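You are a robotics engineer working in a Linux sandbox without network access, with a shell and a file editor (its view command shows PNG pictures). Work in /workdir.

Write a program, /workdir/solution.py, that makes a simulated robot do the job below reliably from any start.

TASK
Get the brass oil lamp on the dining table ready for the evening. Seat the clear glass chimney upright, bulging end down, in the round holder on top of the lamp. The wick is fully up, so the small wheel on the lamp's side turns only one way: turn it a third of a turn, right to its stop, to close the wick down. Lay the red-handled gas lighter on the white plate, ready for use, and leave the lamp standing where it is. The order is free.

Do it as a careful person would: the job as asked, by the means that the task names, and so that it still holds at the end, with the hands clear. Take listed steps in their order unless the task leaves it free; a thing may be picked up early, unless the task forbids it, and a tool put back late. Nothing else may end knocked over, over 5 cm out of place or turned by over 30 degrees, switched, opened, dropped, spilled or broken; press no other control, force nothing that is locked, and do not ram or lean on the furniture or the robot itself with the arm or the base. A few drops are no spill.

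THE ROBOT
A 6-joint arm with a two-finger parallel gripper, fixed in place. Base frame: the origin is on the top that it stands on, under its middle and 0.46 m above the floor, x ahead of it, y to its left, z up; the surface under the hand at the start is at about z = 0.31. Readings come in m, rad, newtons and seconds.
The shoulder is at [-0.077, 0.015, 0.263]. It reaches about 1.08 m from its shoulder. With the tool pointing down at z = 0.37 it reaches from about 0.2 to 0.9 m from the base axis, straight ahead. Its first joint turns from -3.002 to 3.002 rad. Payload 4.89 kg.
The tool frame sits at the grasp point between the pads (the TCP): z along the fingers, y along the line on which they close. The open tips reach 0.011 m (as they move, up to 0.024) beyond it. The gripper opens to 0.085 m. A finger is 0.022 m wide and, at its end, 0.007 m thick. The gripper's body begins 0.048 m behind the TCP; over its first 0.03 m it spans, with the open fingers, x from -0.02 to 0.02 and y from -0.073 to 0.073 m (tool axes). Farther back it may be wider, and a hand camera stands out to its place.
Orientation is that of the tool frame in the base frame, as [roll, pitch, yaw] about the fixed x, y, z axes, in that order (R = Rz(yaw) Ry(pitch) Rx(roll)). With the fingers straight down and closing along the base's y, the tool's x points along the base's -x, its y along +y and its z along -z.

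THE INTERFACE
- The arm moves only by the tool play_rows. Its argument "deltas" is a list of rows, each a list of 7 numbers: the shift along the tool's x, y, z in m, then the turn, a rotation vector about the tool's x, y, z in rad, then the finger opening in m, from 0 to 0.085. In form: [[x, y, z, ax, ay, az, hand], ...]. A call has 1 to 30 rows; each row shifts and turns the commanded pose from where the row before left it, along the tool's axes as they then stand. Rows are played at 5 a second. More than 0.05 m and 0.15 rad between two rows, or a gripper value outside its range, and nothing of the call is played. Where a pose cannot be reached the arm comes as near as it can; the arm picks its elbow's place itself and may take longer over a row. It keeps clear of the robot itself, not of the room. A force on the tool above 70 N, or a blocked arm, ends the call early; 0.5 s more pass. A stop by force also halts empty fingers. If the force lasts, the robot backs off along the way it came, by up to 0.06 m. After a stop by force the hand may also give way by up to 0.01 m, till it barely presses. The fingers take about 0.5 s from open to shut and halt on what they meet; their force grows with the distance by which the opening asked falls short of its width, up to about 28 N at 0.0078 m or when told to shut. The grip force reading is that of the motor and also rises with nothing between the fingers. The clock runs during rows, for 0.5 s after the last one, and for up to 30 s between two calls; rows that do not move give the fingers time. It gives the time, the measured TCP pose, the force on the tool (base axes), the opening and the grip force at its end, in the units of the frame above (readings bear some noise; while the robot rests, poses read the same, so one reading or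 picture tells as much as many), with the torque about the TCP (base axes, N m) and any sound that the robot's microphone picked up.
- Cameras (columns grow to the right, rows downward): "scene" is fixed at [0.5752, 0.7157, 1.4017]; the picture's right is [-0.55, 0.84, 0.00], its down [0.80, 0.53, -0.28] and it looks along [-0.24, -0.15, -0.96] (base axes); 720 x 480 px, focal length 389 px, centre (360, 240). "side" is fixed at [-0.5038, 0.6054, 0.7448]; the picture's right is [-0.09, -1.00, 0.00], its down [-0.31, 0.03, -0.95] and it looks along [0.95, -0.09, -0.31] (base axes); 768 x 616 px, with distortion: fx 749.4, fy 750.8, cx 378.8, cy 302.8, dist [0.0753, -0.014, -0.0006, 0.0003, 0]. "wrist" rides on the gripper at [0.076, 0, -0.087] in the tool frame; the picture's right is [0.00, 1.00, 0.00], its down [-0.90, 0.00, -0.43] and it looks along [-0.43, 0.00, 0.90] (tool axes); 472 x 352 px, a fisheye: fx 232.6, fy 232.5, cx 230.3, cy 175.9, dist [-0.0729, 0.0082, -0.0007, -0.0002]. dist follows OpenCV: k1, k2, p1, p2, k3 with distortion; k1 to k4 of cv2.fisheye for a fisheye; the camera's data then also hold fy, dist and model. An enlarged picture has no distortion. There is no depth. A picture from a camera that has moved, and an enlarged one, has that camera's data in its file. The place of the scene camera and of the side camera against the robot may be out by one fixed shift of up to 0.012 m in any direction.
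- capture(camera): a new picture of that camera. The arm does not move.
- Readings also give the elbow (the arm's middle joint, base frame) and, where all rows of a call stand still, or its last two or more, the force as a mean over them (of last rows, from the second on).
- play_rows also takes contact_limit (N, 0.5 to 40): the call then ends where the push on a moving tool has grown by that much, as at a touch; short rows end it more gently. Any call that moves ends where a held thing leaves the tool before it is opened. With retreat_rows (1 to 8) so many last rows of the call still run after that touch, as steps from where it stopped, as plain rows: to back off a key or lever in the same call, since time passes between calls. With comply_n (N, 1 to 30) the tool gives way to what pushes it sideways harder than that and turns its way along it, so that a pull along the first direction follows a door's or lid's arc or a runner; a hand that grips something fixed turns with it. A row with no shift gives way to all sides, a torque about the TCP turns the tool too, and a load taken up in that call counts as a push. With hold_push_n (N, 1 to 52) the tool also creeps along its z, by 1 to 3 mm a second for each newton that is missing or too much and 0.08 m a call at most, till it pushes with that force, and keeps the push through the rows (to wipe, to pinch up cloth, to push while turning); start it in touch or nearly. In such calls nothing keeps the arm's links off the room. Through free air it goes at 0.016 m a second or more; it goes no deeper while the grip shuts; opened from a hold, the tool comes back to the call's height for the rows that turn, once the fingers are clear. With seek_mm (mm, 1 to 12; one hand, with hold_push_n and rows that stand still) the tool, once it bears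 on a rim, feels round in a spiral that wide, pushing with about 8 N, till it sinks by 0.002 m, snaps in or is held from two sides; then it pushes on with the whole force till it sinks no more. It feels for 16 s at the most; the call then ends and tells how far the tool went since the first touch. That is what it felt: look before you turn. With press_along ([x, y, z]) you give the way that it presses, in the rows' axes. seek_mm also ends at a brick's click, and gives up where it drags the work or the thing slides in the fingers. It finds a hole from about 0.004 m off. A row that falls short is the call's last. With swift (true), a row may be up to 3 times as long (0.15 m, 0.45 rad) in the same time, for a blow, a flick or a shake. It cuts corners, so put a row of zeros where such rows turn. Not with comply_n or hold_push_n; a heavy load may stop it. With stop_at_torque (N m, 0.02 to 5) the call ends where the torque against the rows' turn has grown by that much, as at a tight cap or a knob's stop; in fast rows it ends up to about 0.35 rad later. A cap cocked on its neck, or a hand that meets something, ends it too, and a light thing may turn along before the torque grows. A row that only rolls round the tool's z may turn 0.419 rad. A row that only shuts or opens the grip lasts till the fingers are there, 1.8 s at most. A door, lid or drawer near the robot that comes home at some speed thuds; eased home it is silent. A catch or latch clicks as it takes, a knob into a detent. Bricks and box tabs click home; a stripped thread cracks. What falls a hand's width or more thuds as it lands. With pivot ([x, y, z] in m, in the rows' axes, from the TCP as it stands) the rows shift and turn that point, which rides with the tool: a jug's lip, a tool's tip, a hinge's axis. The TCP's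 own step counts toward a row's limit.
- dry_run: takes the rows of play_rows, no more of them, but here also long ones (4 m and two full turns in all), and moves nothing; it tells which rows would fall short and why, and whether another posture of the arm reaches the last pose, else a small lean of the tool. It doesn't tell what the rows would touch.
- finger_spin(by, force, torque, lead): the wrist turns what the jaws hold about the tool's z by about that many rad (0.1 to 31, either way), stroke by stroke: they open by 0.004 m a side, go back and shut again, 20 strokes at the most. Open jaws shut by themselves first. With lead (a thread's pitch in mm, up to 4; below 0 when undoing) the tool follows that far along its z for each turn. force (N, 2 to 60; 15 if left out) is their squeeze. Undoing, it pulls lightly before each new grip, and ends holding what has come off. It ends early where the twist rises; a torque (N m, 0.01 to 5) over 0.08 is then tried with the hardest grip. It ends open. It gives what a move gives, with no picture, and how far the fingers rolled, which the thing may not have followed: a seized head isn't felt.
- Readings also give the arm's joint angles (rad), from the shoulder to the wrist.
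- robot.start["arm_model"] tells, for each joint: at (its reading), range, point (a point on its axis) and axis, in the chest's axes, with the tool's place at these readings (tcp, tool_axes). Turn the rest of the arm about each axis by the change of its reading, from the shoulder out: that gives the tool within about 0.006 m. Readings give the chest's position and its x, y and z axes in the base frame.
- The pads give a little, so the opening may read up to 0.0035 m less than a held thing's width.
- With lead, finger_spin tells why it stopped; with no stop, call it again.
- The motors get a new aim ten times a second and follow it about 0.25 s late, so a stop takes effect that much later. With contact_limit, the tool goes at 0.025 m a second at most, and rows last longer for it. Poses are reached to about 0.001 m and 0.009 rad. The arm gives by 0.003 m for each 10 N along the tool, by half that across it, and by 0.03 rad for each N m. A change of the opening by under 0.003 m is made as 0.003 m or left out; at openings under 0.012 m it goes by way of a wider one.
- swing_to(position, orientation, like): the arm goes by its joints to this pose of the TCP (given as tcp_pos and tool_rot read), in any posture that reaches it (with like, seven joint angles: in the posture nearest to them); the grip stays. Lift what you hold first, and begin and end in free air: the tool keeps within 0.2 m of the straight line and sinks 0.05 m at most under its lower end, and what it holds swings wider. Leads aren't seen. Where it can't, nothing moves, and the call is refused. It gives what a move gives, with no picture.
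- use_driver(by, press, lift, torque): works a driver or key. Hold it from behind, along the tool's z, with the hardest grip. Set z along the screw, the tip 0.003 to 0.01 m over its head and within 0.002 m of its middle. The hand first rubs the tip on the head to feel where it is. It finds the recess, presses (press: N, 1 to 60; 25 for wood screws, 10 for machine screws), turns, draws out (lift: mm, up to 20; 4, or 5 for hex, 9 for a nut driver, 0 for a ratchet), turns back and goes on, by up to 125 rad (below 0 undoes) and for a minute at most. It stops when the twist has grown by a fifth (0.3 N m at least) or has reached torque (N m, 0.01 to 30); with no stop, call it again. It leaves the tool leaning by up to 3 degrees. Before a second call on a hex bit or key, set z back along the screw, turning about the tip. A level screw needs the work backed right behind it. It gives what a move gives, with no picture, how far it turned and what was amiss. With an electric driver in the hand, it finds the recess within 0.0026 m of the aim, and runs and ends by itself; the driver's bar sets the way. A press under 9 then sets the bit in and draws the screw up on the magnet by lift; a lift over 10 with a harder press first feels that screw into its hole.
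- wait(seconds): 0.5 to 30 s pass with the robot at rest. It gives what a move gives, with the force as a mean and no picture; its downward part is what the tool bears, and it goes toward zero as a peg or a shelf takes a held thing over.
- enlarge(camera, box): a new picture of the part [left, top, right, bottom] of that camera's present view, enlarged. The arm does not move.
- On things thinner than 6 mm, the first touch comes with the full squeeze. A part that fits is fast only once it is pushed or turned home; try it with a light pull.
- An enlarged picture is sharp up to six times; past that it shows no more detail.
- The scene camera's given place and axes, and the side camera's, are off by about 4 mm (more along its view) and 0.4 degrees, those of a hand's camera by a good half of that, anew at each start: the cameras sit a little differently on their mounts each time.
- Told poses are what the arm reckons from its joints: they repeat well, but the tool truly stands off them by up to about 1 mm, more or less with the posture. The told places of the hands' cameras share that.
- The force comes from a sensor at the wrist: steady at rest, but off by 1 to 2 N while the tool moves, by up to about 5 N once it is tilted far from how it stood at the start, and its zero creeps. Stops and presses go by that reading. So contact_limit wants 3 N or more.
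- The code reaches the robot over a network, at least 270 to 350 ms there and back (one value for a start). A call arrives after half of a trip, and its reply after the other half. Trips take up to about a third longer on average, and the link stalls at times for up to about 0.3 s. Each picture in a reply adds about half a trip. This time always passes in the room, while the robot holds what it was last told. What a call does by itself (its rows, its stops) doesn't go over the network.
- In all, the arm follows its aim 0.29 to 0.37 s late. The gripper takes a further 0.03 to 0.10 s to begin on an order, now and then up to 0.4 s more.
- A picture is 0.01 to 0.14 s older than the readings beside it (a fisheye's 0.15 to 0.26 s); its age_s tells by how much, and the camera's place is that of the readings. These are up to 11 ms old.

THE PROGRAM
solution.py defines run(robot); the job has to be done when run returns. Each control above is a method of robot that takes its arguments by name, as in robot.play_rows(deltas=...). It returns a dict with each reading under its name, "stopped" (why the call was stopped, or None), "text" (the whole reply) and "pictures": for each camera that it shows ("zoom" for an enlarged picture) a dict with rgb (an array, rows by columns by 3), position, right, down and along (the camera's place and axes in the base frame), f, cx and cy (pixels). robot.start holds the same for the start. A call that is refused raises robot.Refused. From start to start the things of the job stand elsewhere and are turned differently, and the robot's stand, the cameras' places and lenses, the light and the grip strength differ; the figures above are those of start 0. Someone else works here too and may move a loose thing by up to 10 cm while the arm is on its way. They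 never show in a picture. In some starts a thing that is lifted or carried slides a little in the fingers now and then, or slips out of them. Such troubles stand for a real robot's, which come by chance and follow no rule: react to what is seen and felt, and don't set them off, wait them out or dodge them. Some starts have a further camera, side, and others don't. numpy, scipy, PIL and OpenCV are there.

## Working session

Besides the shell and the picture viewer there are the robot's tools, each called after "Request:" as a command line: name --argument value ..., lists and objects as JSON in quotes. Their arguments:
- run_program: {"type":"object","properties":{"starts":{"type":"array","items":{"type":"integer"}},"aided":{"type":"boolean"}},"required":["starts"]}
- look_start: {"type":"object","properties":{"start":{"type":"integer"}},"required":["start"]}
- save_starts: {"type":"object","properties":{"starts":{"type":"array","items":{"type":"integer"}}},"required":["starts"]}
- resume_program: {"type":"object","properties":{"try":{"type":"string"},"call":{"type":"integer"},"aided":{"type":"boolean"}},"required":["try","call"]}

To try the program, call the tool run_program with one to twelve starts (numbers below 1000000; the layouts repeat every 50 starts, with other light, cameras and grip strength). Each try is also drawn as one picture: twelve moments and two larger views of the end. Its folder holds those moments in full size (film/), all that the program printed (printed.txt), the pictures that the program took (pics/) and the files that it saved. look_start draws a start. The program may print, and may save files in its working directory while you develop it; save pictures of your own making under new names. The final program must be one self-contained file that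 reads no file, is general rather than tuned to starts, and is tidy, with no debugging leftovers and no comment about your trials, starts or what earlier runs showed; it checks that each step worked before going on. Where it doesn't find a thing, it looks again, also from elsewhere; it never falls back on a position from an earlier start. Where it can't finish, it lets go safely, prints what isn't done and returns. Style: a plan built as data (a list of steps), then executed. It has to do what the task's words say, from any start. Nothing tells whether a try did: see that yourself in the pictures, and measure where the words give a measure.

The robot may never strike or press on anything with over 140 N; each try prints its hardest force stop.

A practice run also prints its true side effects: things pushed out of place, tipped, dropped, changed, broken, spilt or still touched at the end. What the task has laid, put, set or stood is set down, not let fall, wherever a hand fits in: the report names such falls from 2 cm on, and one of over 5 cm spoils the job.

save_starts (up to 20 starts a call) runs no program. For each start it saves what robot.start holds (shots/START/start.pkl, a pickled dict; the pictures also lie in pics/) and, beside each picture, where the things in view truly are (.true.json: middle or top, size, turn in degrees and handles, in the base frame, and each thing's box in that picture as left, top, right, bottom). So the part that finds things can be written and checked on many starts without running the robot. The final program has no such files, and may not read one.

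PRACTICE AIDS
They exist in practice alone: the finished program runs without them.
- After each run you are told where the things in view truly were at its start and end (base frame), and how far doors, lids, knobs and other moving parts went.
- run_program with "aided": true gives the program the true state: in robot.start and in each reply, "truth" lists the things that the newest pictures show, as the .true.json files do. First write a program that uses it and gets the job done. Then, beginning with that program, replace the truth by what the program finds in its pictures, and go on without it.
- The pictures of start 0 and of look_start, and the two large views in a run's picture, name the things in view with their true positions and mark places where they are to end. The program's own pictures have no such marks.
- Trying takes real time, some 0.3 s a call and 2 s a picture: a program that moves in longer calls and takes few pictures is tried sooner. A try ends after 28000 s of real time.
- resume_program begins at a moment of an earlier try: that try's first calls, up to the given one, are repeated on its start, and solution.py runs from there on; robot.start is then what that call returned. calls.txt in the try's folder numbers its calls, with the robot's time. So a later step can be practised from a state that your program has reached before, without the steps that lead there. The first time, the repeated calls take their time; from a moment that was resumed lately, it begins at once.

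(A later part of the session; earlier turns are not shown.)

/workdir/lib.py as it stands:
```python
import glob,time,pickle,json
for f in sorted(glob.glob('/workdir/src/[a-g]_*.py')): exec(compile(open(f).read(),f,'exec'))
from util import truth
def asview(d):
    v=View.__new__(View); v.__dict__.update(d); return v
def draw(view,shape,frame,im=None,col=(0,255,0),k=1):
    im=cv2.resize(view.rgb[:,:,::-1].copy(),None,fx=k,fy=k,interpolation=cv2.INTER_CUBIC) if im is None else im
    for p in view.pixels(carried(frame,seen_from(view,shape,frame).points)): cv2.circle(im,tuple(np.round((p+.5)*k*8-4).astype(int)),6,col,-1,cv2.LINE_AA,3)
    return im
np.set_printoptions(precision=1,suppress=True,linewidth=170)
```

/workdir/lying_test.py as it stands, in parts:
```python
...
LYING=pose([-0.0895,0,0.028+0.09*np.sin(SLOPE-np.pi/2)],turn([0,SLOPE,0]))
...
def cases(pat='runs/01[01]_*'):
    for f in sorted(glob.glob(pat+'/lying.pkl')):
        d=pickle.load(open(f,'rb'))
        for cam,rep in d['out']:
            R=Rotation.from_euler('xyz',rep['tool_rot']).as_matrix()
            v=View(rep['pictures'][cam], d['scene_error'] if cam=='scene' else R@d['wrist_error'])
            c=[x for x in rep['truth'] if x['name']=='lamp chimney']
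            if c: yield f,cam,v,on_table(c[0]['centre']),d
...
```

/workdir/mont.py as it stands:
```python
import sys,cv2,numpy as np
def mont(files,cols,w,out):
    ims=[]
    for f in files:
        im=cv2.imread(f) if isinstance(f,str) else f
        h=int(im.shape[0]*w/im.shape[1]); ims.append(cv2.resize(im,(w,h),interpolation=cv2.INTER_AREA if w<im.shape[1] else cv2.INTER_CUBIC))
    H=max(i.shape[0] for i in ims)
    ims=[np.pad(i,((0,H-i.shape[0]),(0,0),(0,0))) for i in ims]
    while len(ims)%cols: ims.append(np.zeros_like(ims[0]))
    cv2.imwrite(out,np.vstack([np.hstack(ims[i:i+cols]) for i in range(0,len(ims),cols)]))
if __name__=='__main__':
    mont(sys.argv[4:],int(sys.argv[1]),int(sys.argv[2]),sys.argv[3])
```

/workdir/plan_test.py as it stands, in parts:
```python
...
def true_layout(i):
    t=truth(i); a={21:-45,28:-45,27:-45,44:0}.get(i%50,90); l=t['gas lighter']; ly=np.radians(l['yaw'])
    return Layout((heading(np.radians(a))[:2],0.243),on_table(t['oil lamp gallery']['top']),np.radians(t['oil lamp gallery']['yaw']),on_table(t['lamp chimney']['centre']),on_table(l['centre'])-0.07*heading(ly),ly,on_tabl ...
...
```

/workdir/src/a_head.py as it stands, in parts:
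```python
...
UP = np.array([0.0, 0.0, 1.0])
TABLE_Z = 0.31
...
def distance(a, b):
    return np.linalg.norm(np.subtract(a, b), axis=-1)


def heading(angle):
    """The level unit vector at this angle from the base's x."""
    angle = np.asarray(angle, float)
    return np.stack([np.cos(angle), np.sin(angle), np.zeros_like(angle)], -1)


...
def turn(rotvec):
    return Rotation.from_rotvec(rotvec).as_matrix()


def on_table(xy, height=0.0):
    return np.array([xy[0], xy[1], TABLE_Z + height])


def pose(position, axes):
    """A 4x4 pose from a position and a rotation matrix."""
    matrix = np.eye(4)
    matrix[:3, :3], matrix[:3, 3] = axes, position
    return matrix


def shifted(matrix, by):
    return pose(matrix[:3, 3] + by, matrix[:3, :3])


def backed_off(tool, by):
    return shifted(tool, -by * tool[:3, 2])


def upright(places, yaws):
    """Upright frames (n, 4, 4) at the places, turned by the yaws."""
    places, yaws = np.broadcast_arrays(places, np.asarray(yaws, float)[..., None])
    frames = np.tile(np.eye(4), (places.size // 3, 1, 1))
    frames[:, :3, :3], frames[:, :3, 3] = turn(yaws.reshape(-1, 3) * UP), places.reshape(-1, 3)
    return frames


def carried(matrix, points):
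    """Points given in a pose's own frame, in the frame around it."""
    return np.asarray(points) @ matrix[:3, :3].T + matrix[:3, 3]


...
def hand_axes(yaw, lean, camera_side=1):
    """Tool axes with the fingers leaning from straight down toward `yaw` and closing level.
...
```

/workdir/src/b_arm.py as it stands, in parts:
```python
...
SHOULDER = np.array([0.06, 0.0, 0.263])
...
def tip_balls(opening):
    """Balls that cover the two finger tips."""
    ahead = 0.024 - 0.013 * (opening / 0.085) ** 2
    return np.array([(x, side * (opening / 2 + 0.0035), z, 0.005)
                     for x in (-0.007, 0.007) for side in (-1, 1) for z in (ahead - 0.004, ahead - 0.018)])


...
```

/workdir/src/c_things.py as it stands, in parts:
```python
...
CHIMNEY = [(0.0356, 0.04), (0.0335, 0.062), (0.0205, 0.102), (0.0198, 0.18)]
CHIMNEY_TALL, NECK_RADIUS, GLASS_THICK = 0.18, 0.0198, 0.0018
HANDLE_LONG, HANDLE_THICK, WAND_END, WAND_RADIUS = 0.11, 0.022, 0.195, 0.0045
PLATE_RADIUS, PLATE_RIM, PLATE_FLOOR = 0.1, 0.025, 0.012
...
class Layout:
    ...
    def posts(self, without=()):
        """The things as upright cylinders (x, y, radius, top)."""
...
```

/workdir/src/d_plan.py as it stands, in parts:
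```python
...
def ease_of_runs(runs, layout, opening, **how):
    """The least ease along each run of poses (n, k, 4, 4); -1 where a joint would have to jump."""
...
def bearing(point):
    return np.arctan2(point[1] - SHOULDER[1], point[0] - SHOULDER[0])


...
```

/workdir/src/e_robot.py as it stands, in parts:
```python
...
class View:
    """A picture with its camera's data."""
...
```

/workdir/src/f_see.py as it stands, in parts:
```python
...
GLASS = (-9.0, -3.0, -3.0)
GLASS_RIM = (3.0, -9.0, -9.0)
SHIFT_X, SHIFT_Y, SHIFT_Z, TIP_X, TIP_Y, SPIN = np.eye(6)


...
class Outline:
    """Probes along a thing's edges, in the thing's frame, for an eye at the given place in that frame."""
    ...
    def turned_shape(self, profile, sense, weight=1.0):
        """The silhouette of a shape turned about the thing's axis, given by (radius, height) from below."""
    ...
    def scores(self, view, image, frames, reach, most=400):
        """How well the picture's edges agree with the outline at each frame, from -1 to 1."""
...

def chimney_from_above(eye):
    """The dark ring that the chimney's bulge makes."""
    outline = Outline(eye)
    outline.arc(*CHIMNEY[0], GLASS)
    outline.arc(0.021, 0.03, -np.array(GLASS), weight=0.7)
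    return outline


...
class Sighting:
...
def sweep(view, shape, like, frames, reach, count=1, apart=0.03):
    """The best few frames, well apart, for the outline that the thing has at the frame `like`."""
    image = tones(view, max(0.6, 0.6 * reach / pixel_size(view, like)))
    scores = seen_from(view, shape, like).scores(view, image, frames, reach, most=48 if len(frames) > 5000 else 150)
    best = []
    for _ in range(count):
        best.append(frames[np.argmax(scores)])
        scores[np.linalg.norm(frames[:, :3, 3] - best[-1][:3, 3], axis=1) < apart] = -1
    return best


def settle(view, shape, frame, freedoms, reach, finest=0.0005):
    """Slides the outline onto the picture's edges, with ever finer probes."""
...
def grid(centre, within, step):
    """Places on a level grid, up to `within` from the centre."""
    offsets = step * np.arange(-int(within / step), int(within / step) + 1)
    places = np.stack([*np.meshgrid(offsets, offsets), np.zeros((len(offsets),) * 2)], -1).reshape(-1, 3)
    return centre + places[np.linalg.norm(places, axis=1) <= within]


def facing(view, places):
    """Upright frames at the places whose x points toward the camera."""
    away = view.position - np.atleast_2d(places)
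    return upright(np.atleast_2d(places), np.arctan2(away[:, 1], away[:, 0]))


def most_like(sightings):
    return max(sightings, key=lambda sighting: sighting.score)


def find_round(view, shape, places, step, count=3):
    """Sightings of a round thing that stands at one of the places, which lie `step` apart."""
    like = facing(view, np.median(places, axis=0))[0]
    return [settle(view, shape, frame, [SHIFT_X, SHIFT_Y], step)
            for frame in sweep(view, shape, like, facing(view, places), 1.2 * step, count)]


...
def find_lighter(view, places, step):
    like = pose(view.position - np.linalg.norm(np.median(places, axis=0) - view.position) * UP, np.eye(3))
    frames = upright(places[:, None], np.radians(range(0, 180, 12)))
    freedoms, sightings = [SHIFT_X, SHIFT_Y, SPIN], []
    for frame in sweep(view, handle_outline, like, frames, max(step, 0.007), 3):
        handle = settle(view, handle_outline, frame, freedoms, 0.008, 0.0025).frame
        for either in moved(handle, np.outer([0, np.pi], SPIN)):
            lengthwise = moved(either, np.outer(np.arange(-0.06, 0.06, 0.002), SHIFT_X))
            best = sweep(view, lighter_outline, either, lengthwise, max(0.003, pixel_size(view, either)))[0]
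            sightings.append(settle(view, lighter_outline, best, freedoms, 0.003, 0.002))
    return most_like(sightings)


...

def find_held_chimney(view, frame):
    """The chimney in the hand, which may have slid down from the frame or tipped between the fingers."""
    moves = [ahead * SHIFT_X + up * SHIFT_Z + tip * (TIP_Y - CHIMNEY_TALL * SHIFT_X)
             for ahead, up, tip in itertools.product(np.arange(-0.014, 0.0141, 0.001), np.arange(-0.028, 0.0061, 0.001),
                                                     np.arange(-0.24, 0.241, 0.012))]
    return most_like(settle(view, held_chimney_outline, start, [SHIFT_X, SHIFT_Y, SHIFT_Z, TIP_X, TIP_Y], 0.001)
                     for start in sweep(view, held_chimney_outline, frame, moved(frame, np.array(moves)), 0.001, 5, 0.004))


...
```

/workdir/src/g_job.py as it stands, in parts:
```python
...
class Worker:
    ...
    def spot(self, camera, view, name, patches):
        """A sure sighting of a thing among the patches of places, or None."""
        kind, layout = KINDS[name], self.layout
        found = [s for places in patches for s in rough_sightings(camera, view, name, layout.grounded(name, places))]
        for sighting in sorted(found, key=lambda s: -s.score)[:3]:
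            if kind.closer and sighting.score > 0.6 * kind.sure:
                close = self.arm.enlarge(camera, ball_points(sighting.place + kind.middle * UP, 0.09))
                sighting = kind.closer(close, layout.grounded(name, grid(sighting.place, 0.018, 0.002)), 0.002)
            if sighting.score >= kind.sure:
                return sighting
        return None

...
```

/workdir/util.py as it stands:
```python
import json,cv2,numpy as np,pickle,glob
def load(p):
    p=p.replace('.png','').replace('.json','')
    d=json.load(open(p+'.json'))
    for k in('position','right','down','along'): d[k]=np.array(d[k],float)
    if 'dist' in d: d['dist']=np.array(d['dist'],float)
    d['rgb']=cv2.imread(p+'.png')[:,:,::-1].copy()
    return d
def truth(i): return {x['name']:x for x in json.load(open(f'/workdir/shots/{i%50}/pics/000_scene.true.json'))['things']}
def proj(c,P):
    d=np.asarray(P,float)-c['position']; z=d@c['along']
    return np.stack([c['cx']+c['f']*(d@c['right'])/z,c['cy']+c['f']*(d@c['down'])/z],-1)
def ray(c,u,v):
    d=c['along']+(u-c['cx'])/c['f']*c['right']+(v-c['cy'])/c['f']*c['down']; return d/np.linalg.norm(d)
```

View /workdir/m.png

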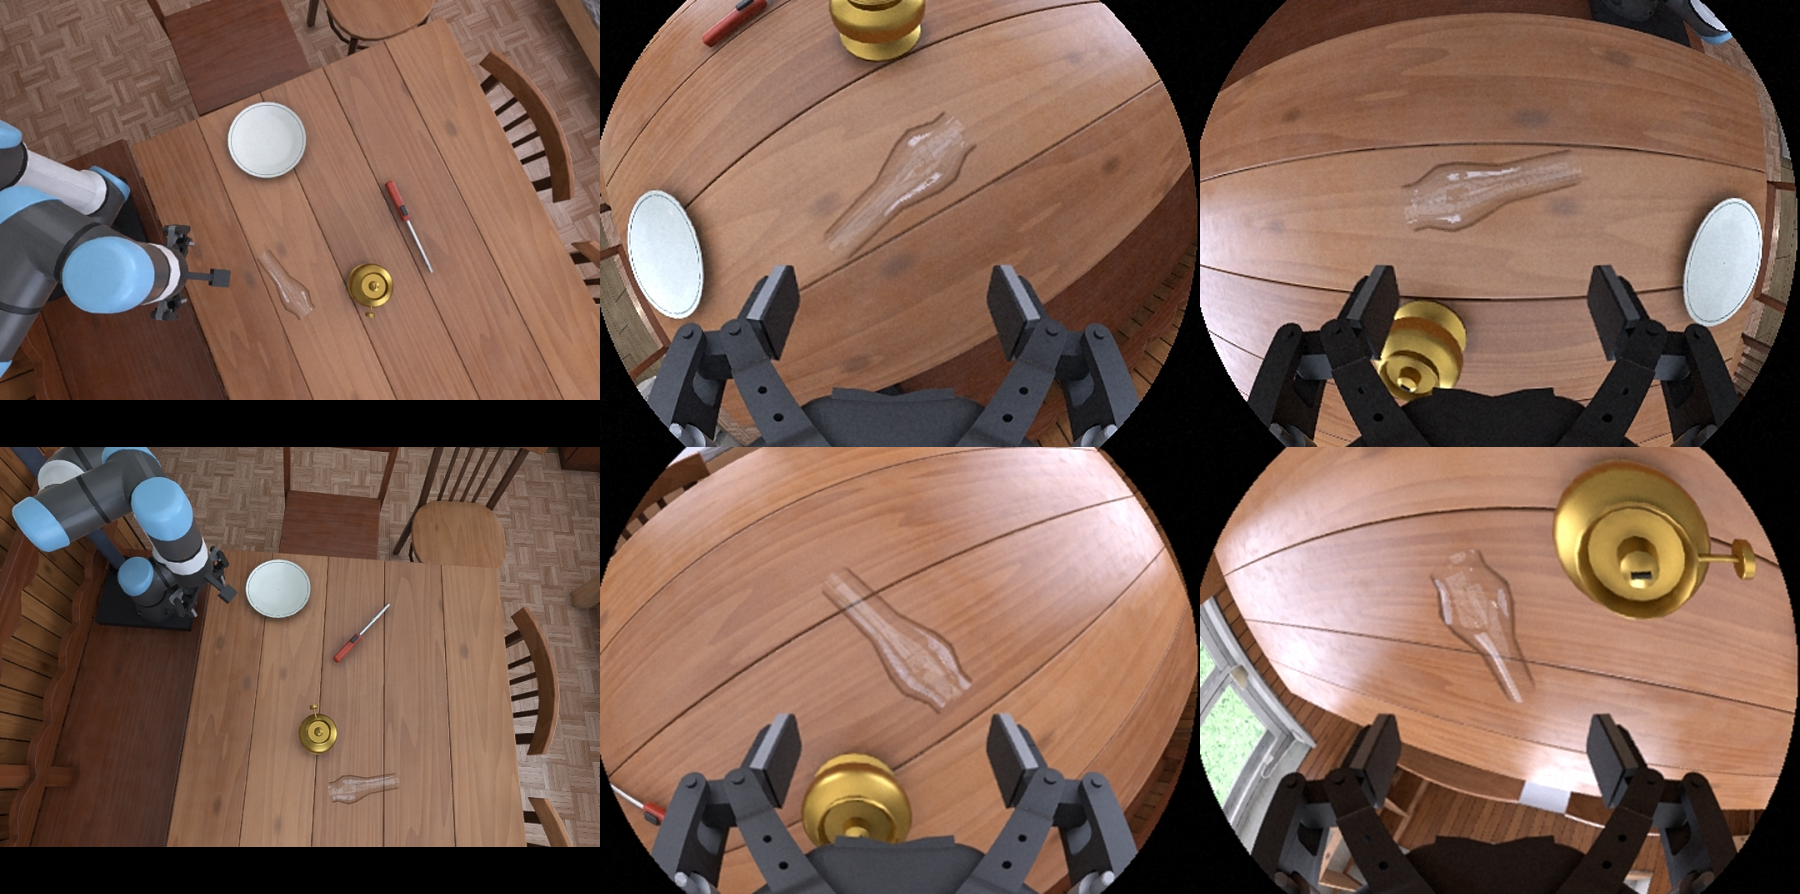

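```bash
cd /workdir && python - <<'EOF'
s=open('lying_test.py').read()
s=s.replace("R=Rotation.from_euler('xyz',rep['tool_rot']).as_matrix()","R=View(rep['pictures'][cam]).axes@np.array([[0,1,0],[-0.903,0,-0.43],[-0.43,0,0.903]])")
open('lying_test.py','w').write(s)
EOF
python lying_test.py
```

```text
runs/010_start4/lying.pkl scene 0.56 [-1.1 -0.2  0. ] -166.41580683573684
    0 [  4   5   5 -12 -10   1   5   8  12  17  16  14  12  15   8 -12 -21  -4  -2  -4]
    1 [  0   0  -1   2   1  -2  -4  -6  -9 -11 -10  -9  -8  -9  -6   0   3   0   0   0]
    2 [ -1   0   0   3   2  -1  -3  -7 -10 -12 -11 -10  -8  -8  -6   0   3   0   1   1]
    0 [  5   6   5  -9 -25 -11   0  15  20  13   8  13  13  12  11  12   8  10  11   4  11  17   9  -4 -13 -27 -34  -9  -4  -5]
    1 [ -1  -2  -2   0   4   0  -4  -9 -11  -9  -7  -9  -9  -8  -8  -7  -5  -7  -8  -7  -9 -11  -9  -4   0   3   5   1   1   1]
    2 [ -1  -1  -2   0   3  -2  -6  -9 -10  -8  -7  -9 -10  -9  -8  -8  -6  -7  -8  -7 -10 -12 -10  -5  -1   2   4  -1   0   1]
runs/010_start4/lying.pkl wrist 0.59 [-0.4 -0.1  0. ] -166.32259562414254
    0 [ 10  11  13   0  -8   4  14  12  20  15  16  20  14   8   3 -11 -29  -4  -4 -10]
    1 [ -3  -2  -2  -1   1  -1  -6  -7 -10  -9 -10 -10  -7  -4  -2   2   5   1   2   3]
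    2 [ -3  -3  -3  -1   1  -1  -6  -8 -11 -10 -10 -11  -7  -3  -2   1   4   1   2   3]
    0 [  9   8   8 -15 -25  -4   8  18  18   8  12  16  13  12  12  10   5  10  14   3   8  16  11  -4 -14 -27 -44 -12  -8  -9]
    1 [ -3  -2  -3   1   3  -2  -6  -9  -9  -7  -8  -9 -10  -9  -9  -7  -4  -7  -9  -6  -8 -11  -9  -3   1   4   7   1   2   3]
    2 [ -2  -2  -2   0   1  -4  -9 -10 -10  -7  -8 -11 -11 -10 -10  -7  -5  -7  -9  -7 -10 -13 -11  -6  -1   2   5   1   1   2]
runs/010_start4/lying.pkl wrist 0.59 [ 0.  -1.5  0. ] -166.17338277731588
    0 [  6   6   7  -9 -15  -1   9  10  17  13  12  18  14   7   3 -11 -27  -3  -3  -6]
    1 [ -2  -1  -1   1   3  -1  -5  -8 -10  -9  -8 -10  -8  -5  -2   1   4   0   1   2]
    2 [ -2  -1  -1   2   2   0  -4  -7 -11 -10  -9 -10  -8  -4  -3   1   4   1   1   2]
    0 [  6   5   3 -22 -26  -7   7  16  14   6  14  17  13   3   7   5   2   6  15   2   8  16  13  -4 -15 -27 -40  -9  -6  -6]
    1 [ -2  -1  -2   2   3  -1  -6  -9  -9  -6  -9 -11 -10  -5  -6  -5  -4  -6 -10  -6  -8 -12 -10  -4   1   3   6   0   1   2]
    2 [ -1  -1  -1   2   3  -3  -8 -10  -9  -7  -9 -11 -10  -7  -8  -6  -3  -6 -10  -8 -10 -13 -11  -6  -1   2   4  -1   1   1]
runs/010_start6/lying.pkl scene 0.58 [-1.  -0.7  0. ] 103.53913535482789
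    0 [ -3  -2  -2 -17 -25 -12  -7  -3  10  20  24  22  10  18  11 -11 -23  -2   2   3]
    1 [  1   1   0   3   4   2   0  -3  -8 -12 -13 -12 -10 -12  -9  -1   3  -1  -1  -1]
    2 [  1   1   1   3   4   1  -1  -3  -8 -11 -12 -11 -11 -13 -11  -3   3  -1  -1  -1]
    0 [ -1   0   0 -23 -31 -12   0  16  16  14   5   5  16  13   8  11  11  11  10  15  18  18  12  -8 -12 -25 -24  -1   0   1]
    1 [  1   1   0   4   6   1  -4 -10 -11 -10  -6  -6  -9  -9  -7  -8  -8  -9  -9 -11 -13 -13 -10  -3   0   3   3  -1  -1  -1]
    2 [  1   1   0   4   5  -1  -7 -13 -14 -12  -8  -7  -9  -9  -8  -8  -9  -8  -9 -12 -15 -15 -12  -5  -1   2   2  -2  -1  -1]
runs/010_start6/lying.pkl wrist 0.54 [-0.5  0.8  0. ] 103.23058209434461
    0 [  1   1   2  -9 -22  -8  -2   1   5  24  26  27  16  11  15   3 -22 -10  -1  -1]
    1 [  1   1   0   2   5   1  -1  -2  -5 -12 -14 -14 -11 -11 -12  -6   3   1  -1  -1]
    2 [  1   1   0   2   4   0  -1  -2  -5 -12 -14 -14 -10  -8 -13  -9   1   0  -1  -1]
    0 [  0  -4 -28 -26   2  23  23  18   9  -2   8  16  17  18  16   9   7   8   4   1  15  25  22  -3 -13 -28 -21   0   1   0]
    1 [  2   1   5   5  -5 -13 -14 -11  -7  -3  -7 -11 -11 -11 -10  -7  -6  -6  -5  -5 -11 -15 -15  -5   0   3   1  -2  -2  -2]
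    2 [  1   1   5   3  -9 -18 -19 -16 -10  -4  -7 -11 -11 -11 -11  -8  -7  -6  -5  -7 -15 -20 -19  -9  -2   2   1  -3  -2  -1]
runs/010_start6/lying.pkl wrist 0.20 [ 1.9 -2.6  0. ] 8.63993273689411
    0 [  3   3   6  11  10  -2  -9  -8 -10 -11  -8  -5  -1   2   0  -4 -13 -22  -7  -3]
    1 [-5 -5 -6 -6 -5  0  3  3  4  4  4  4  4  4  5  5  5  7  4  5]
    2 [-6 -7 -7 -8 -6 -2  3  4  4  5  5  5  7  7  8  7  6  7  4  6]
    0 [  0   0  -4  -2   0   0   1   3   3   3   4   5   7   8   6   1   2   4   3   2   2   2   4   4   0  -1 -12 -17  -2   0]
    1 [-1 -1  0  0  0  0  0  0  0  0  0  0  0 -1  1  3  2  1  2  2  2  2  1  1  2  0  1  2  0  1]
    2 [-2 -2 -2 -2 -1 -1 -1 -1 -1 -1 -1 -1  0  1  2  2  3  3  3  3  3  3  2  1  0 -2 -1  1  1  2]
```

View /workdir/m.png

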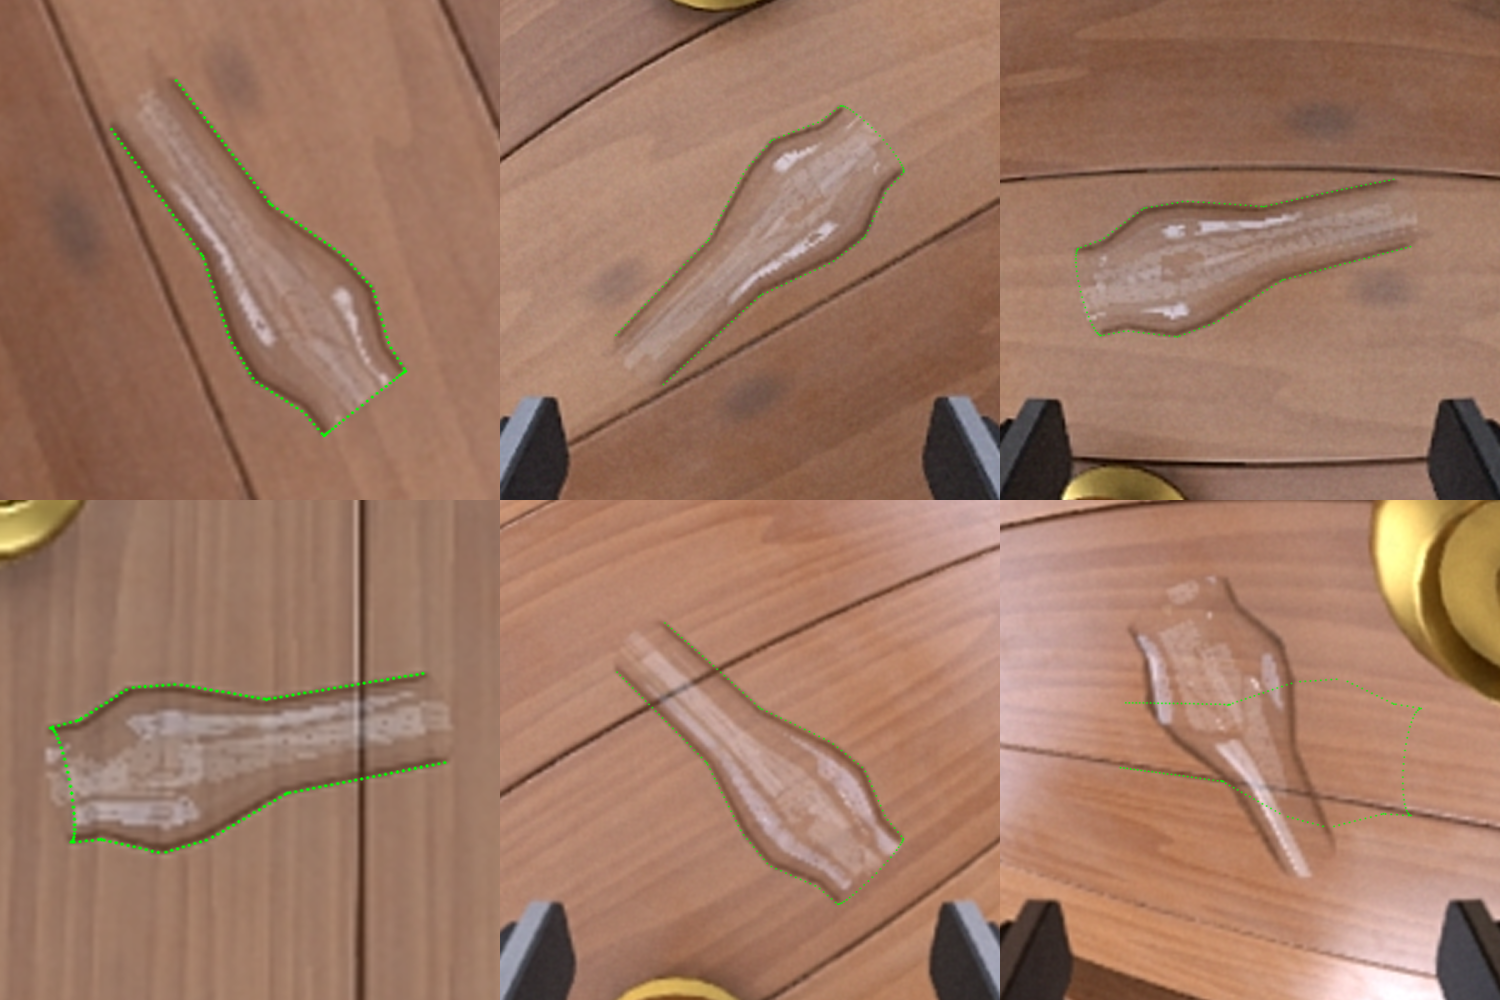

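```bash
cd /workdir && cat plan_test.py | head -40; nproc
```

```text
from lib import *
def true_layout(i):
    t=truth(i); a={21:-45,28:-45,27:-45,44:0}.get(i%50,90); l=t['gas lighter']; ly=np.radians(l['yaw'])
    return Layout((heading(np.radians(a))[:2],0.243),on_table(t['oil lamp gallery']['top']),np.radians(t['oil lamp gallery']['yaw']),on_table(t['lamp chimney']['centre']),on_table(l['centre'])-0.07*heading(ly),ly,on_table(t['side plate']['centre']))
import lib
def dry(i,L=None):
    """the whole job's poses and ways, without a robot"""
    L=L or true_layout(i); s=pickle.load(open(f'shots/{i}/start.pkl','rb'))
    st=dict(tool=pose(s['tcp_pos'],Rotation.from_euler('xyz',s['tool_rot']).as_matrix())); log=[]; old=lib.best_of
    def spy(e,c,w):
        k=old(e,c,w); log.append((round(float(e[k]),2),st['at'],w,k if w=='its next place' else '')); return k
    lib.best_of=spy
    q=lambda:joints_for(st['tool'])[0]
    def go(g,op=OPEN,**how): plan_way(L,st['tool'],g,op,**how); st['tool']=g
    def look(n,**how): st['at']='look '+n; k=KINDS[n]; go(view_pose(L,L.place(n)+k.middle*UP,k.away,q(),**how))
    try:
        look('lamp'); look('lamp',unlike=[st['tool']]); look('lamp')
        st['at']='wheel'; sl,sd,r,_=plan_wheel(L,q()); go(backed_off(wheel_grip(L,sl,sd,r),0.05),WHEEL_OPENING,without=['wheel'])
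        look('plate'); look('lighter'); st['at']='lighter'
        p,sd,r=plan_lighter(L,q()); g=lighter_frame(L.lighter,L.lighter_yaw)@handle_grip(p,sd,r); go(backed_off(g,0.07),LIGHTER_OPENING)
        st['tool']=shifted(g,0.04*UP); H=handle_grip(p,sd); L.lighter=None; runs=plate_runs(L,H,WAND_YAWS); st['at']='plate'
        over,down=runs[lib.best_of(plate_ease(L,H,runs),0.1*effort(runs[:,0],q()),'the plate')]; go(over,0.022,held=in_hand(lighter_balls(),np.linalg.inv(H)))
        L.put('lighter',down@np.linalg.inv(H)); st['tool']=backed_off(down,0.06); look('plate'); look('lamp'); st['at']='chimney'
        lean,yaw=plan_chimney(L); g=neck_grip(L.chimney,yaw,lean); go(before_neck(g)); C=np.linalg.inv(g)@upright(L.chimney,yaw)[0]
        st['tool']=neck_lift(g,L.chimney)[-1]; L.chimney=None; st['at']='seat'; down=plan_seat(L,C,q()); go(shifted(down,OVER_SEAT*UP),0.04,level=True,held=in_hand(chimney_balls(),C))
        L.chimney=L.seat(); st['tool']=backed_off(down,0.06); st['at']='check'
        go(view_pose(L,L.seat()+0.09*UP,0.27,q(),wanted=unit(0.55*heading(bearing(L.seat()))-UP))); look('plate'); st['at']='park'; go(resting_pose(q()))
    except Trouble as e: log.append((-9,st['at'],str(e)))
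    lib.best_of=old
    return log
if __name__=='__main__':
    t0=time.time()
    for i in range(50):
        bad=[l for l in dry(i) if l[0]<0.6]
        if bad: print(i,bad)
    print((time.time()-t0)/50)
2
```

```bash
cd /workdir && cat > fall_reach.py <<'EOF'
from plan_test import *
from lying_test import LYING
def local(h,lean,side,roll,depth):
    axes=hand_axes(roll,lean,side); return pose(h*UP-depth*axes[:,2],axes)
def grips(F,hs,leans,opening):
    out=[]
    for h,lean,side,roll in itertools.product(hs,np.radians(leans),(1,-1),np.radians(range(-30,31,6))):
        g=F@local(h,lean,side,roll,0.003)
        low=min(carried(g,tip_balls(w)[:,:3])[:,2].min() for w in (0.04,opening))-0.005-TABLE_Z
        back=max(0,(0.002-low)/-g[2,2])
        if back<0.012: out.append(backed_off(g,back))
    return np.array(out)
res=[]
print('dist',np.sort([round(distance(true_layout(i).chimney[:2],SHOULDER[:2]),2) for i in range(50)])*100)
for i in range(50):
    L=true_layout(i); foot=L.chimney; L.chimney=None; L.lighter=None
    for a in np.radians(range(0,360,30)):
        pts=foot+np.linspace(0.04,0.22,8)[:,None]*heading(a)
        room=min(min(distance(pts[:,:2],p[:2])-p[2]) for p in L.posts())
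        if room<0.03: res.append((0,0,0,0)); continue
        F=upright(foot+0.125*heading(a),a)[0]@LYING; r=[1]
        for hs,leans,op in (((0.125,0.148),range(45,101,10),0.056),((0.125,0.148),range(45,146,10),0.056),((0.05,),range(50,141,10),0.085)):
            G=grips(F,hs,leans,op); runs=np.array([[backed_off(g,0.05),g,shifted(g,0.03*UP-0.02*heading(bearing(g[:3,3])))] for g in G])
            r.append(ease_of_runs(runs,L,op,tips=False).max()>0.1)
        res.append(r)
res=np.array(res,float); free=res[res[:,0]>0]
print('free',res[:,0].mean(),'standable neck',free[:,1].mean(),'any neck',free[:,2].mean(),'bulge',free[:,3].mean(),'any',free[:,1:].max(1).mean())
EOF
time python fall_reach.py
```

```text
dist [ 51.  58.  65.  68.  68.  70.  72.  72.  73.  73.  73.  74.  74.  74.  76.  77.  77.  79.  79.  80.  82.  85.  86.  87.  87.  88.  90.  90.  91.  91.  92.  92.  92.
  93.  94.  94.  94.  94.  95.  96.  96.  98.  98.  99.  99.  99.  99. 100. 100. 102.]
free 0.9116666666666666 standable neck 0.6416819012797075 any neck 0.7641681901279708 bulge 0.8683729433272395 any 0.8756855575868373
real	0m50.095s
user	0m49.837s
sys	0m0.384s
```

```bash
cd /workdir && cp -r src src_v1 && python - <<'EOF'
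import re
def sub(f,a,b,n=1):
    s=open(f).read(); assert s.count(a)>=1,(f,a); assert n!=1 or s.count(a)==1,(f,a,s.count(a)); open(f,'w').write(s.replace(a,b))
sub('src/c_things.py','''CHIMNEY_TALL, NECK_RADIUS, GLASS_THICK = 0.18, 0.0198, 0.0018
''','''CHIMNEY_FOOT = [(0.0245, 0.0), (0.0255, 0.014)]
CHIMNEY_TALL, NECK_RADIUS, BULGE_RADIUS, GLASS_THICK = 0.18, 0.0198, 0.0356, 0.0018
# The frame of a chimney that lies on its bulge and its rim, over the place under its bulge, top toward x.
LYING = pose([-0.05, 0, 0.038], turn([0, np.radians(96.3), 0]))
''')
sub('src/f_see.py','''def chimney_from_above(eye):''','''def lying_chimney_outline(eye):
    """The dark sides of a chimney that lies along x, and the pale core between them."""
    outline = Outline(carried(np.linalg.inv(LYING), eye))
    outline.turned_shape(CHIMNEY_FOOT + CHIMNEY, GLASS)
    outline.turned_shape([(radius - 0.007, height) for radius, height in CHIMNEY_FOOT + CHIMNEY], GLASS_CORE, 0.6)
    outline.weights *= outline.points[:, 2] > 0
    outline.points, outline.across = carried(LYING, outline.points), outline.across @ LYING[:3, :3].T
    return outline


def chimney_from_above(eye):''')
sub('src/f_see.py','''GLASS_RIM = (3.0, -9.0, -9.0)
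''','''GLASS_RIM = (3.0, -9.0, -9.0)
GLASS_CORE = (4.0, -5.0, -5.0)
''')
sub('src/f_see.py','''def find_held_chimney(view, frame):''','''def find_lying_chimney(view, places, step):
    yaws = np.radians(range(0, 360, 6))
    likes = upright(np.median(places, axis=0), yaws)
    frames = [sweep(view, lying_chimney_outline, like, upright(places, yaw), step)[0] for like, yaw in zip(likes, yaws)]
    sighting = most_like(settle(view, lying_chimney_outline, frame, [SHIFT_X, SHIFT_Y, SPIN], step) for frame in frames)
    return Sighting(sighting.frame @ LYING, sighting.score)


def find_held_chimney(view, frame):''')
sub('src/f_see.py','np.arange(-0.028, 0.0061, 0.001)','np.arange(-0.054, 0.0061, 0.001)')
EOF
cat > lying2.py <<'EOF'
from lying_test import *
import lib
rng=np.random.default_rng(0)
for f,cam,v,c,d in cases():
    t0=time.time(); around=c+0.1*heading(rng.random()*7)
    s=lib.find_lying_chimney(v,grid(around,0.17 if cam=='wrist' else 0.35,0.005),0.005); t1=time.time()
    st=most_like(find_round(v,chimney_outline if cam=='wrist' else chimney_from_above,grid(around,0.17,0.0035),0.0035,4))
    print(f[5:16],cam,'lying %.2f'%s.score,1000*(carried(s.frame,0.09*UP)[:2]-c[:2]),'%.1fs'%(t1-t0),'standing %.2f'%st.score)
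EOF
python lying2.py
```

```text
010_start4/ scene lying 0.60 [-1.4 -0.4] 8.8s standing 0.35
010_start4/ wrist lying 0.57 [1.3 0.3] 8.3s standing 0.17
010_start4/ wrist lying 0.57 [ 1.2 -1.2] 8.4s standing 0.27
010_start6/ scene lying 0.63 [-1.1 -0.4] 8.3s standing 0.22
010_start6/ wrist lying 0.57 [-0.4  1.5] 8.3s standing 0.23
010_start6/ wrist lying 0.55 [ 0. -2.] 8.7s standing 0.26
```

```bash
cd /workdir && cat > ed.py <<'EOF'
def sub(f,a,b,n=1):
    f='/workdir/src/'+f if '/' not in f else f
    s=open(f).read(); assert s.count(a)==n,(f,a,s.count(a)); open(f,'w').write(s.replace(a,b))
EOF
python - <<'EOF'
from ed import sub
F='f_see.py'
sub(F,'''    """The best few frames, well apart, for the outline that the thing has at the frame `like`."""''','''    """Sightings at the best few frames, well apart, of the outline that the thing has at the frame `like`."""''')
sub(F,'''        best.append(frames[np.argmax(scores)])
        scores[np.linalg.norm(frames[:, :3, 3] - best[-1][:3, 3], axis=1) < apart] = -1
''','''        best.append(Sighting(frames[np.argmax(scores)], scores.max()))
        scores[distance(frames[:, :3, 3], best[-1].place) < apart] = -1
''')
sub(F,'''def most_like(sightings):
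    return max(sightings, key=lambda sighting: sighting.score)
''','''def ranked(sightings):
    return sorted(sightings, key=lambda sighting: -sighting.score)


def most_like(sightings):
    return ranked(sightings)[0]
''')
sub(F,'''    return [settle(view, shape, frame, [SHIFT_X, SHIFT_Y], step)
            for frame in sweep(view, shape, like, facing(view, places), 1.2 * step, count)]''','''    return [settle(view, shape, rough.frame, [SHIFT_X, SHIFT_Y], step)
            for rough in sweep(view, shape, like, facing(view, places), 1.2 * step, count)]''')
sub(F,'''    for frame in sweep(view, handle_outline, like, frames, max(step, 0.007), 3):
        handle = settle(view, handle_outline, frame, freedoms, 0.008, 0.0025).frame''','''    for rough in sweep(view, handle_outline, like, frames, max(step, 0.007), 3):
        handle = settle(view, handle_outline, rough.frame, freedoms, 0.008, 0.0025).frame''')
sub(F,'settle(view, lighter_outline, best, freedoms','settle(view, lighter_outline, best.frame, freedoms')
sub(F,'''    frames = [sweep(view, lying_chimney_outline, like, upright(places, yaw), step)[0] for like, yaw in zip(likes, yaws)]
    sighting = most_like(settle(view, lying_chimney_outline, frame, [SHIFT_X, SHIFT_Y, SPIN], step) for frame in frames)
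''','''    found = [sweep(view, lying_chimney_outline, like, upright(places, yaw), step)[0] for like, yaw in zip(likes, yaws)]
    sighting = most_like(settle(view, lying_chimney_outline, rough.frame, [SHIFT_X, SHIFT_Y, SPIN], step)
                         for rough in ranked(found)[:8])
''')
sub(F,'''settle(view, held_chimney_outline, start, [SHIFT_X, SHIFT_Y, SHIFT_Z, TIP_X, TIP_Y], 0.001)
                     for start in''','''settle(view, held_chimney_outline, rough.frame, [SHIFT_X, SHIFT_Y, SHIFT_Z, TIP_X, TIP_Y], 0.001)
                     for rough in''')
sub('g_job.py','for sighting in sorted(found, key=lambda s: -s.score)[:3]:','for sighting in ranked(found)[:3]:')
EOF
python lying2.py
cat > lying_neg.py <<'EOF'
from lib import *
from util import load
for d in sorted(glob.glob('runs/009_*')):
    i=int(d.split('start')[1]); c=on_table(truth(i)['lamp chimney']['centre']); out=[]
    log=open(d+'/log.txt').read().split('\n'); reps=pickle.load(open(d+'/replies.pkl','rb'))
    n=[int(l.split('#')[1].split()[0]) for l in log if 'grip chimney' in l][0]
    caps=[r for r in reps[:n] if r[0]=='capture']
    files=[f for f in sorted(glob.glob(d+'/pics/*.png')) if ('wrist' in f or 'scene' in f) and '000_' not in f][:len(caps)]
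    for f in [files[0]]+files[-2:]:
        v=View(load(f)); s=find_lying_chimney(v,grid(c,0.3 if 'scene' in f else 0.17,0.005),0.005)
        out.append('%s %.2f'%(f[-9:-4],s.score))
    print(i,out,flush=True)
EOF
python lying_neg.py
```

```text
010_start4/ scene lying 0.60 [-1.4 -0.4] 7.0s standing 0.35
010_start4/ wrist lying 0.57 [1.3 0.3] 5.9s standing 0.17
010_start4/ wrist lying 0.57 [ 1.2 -1.2] 5.9s standing 0.27
010_start6/ scene lying 0.63 [-1.1 -0.4] 6.5s standing 0.22
010_start6/ wrist lying 0.57 [-0.2  0.6] 6.1s standing 0.23
010_start6/ wrist lying 0.54 [ 0.1 -2.2] 6.3s standing 0.26
1 ['scene 0.35', 'wrist 0.33', 'wrist 0.26']
10 ['scene 0.25', 'wrist 0.31', 'wrist 0.27']
12 ['scene 0.36', 'wrist 0.36', 'wrist 0.26']
13 ['scene 0.39', 'wrist 0.32', 'wrist 0.26']
14 ['scene 0.41', 'wrist 0.29', 'wrist 0.26']
2 ['scene 0.33', 'wrist 0.36', 'wrist 0.27']
3 ['scene 0.27', 'wrist 0.39', 'wrist 0.26']
4 ['scene 0.32', 'wrist 0.31', 'wrist 0.24']
5 ['scene 0.37', 'wrist 0.22', 'wrist 0.27']
6 ['scene 0.33', 'wrist 0.30', 'wrist 0.36']
7 ['scene 0.35', 'wrist 0.36', 'wrist 0.25']
9 ['scene 0.37', 'wrist 0.34', 'wrist 0.29']
```

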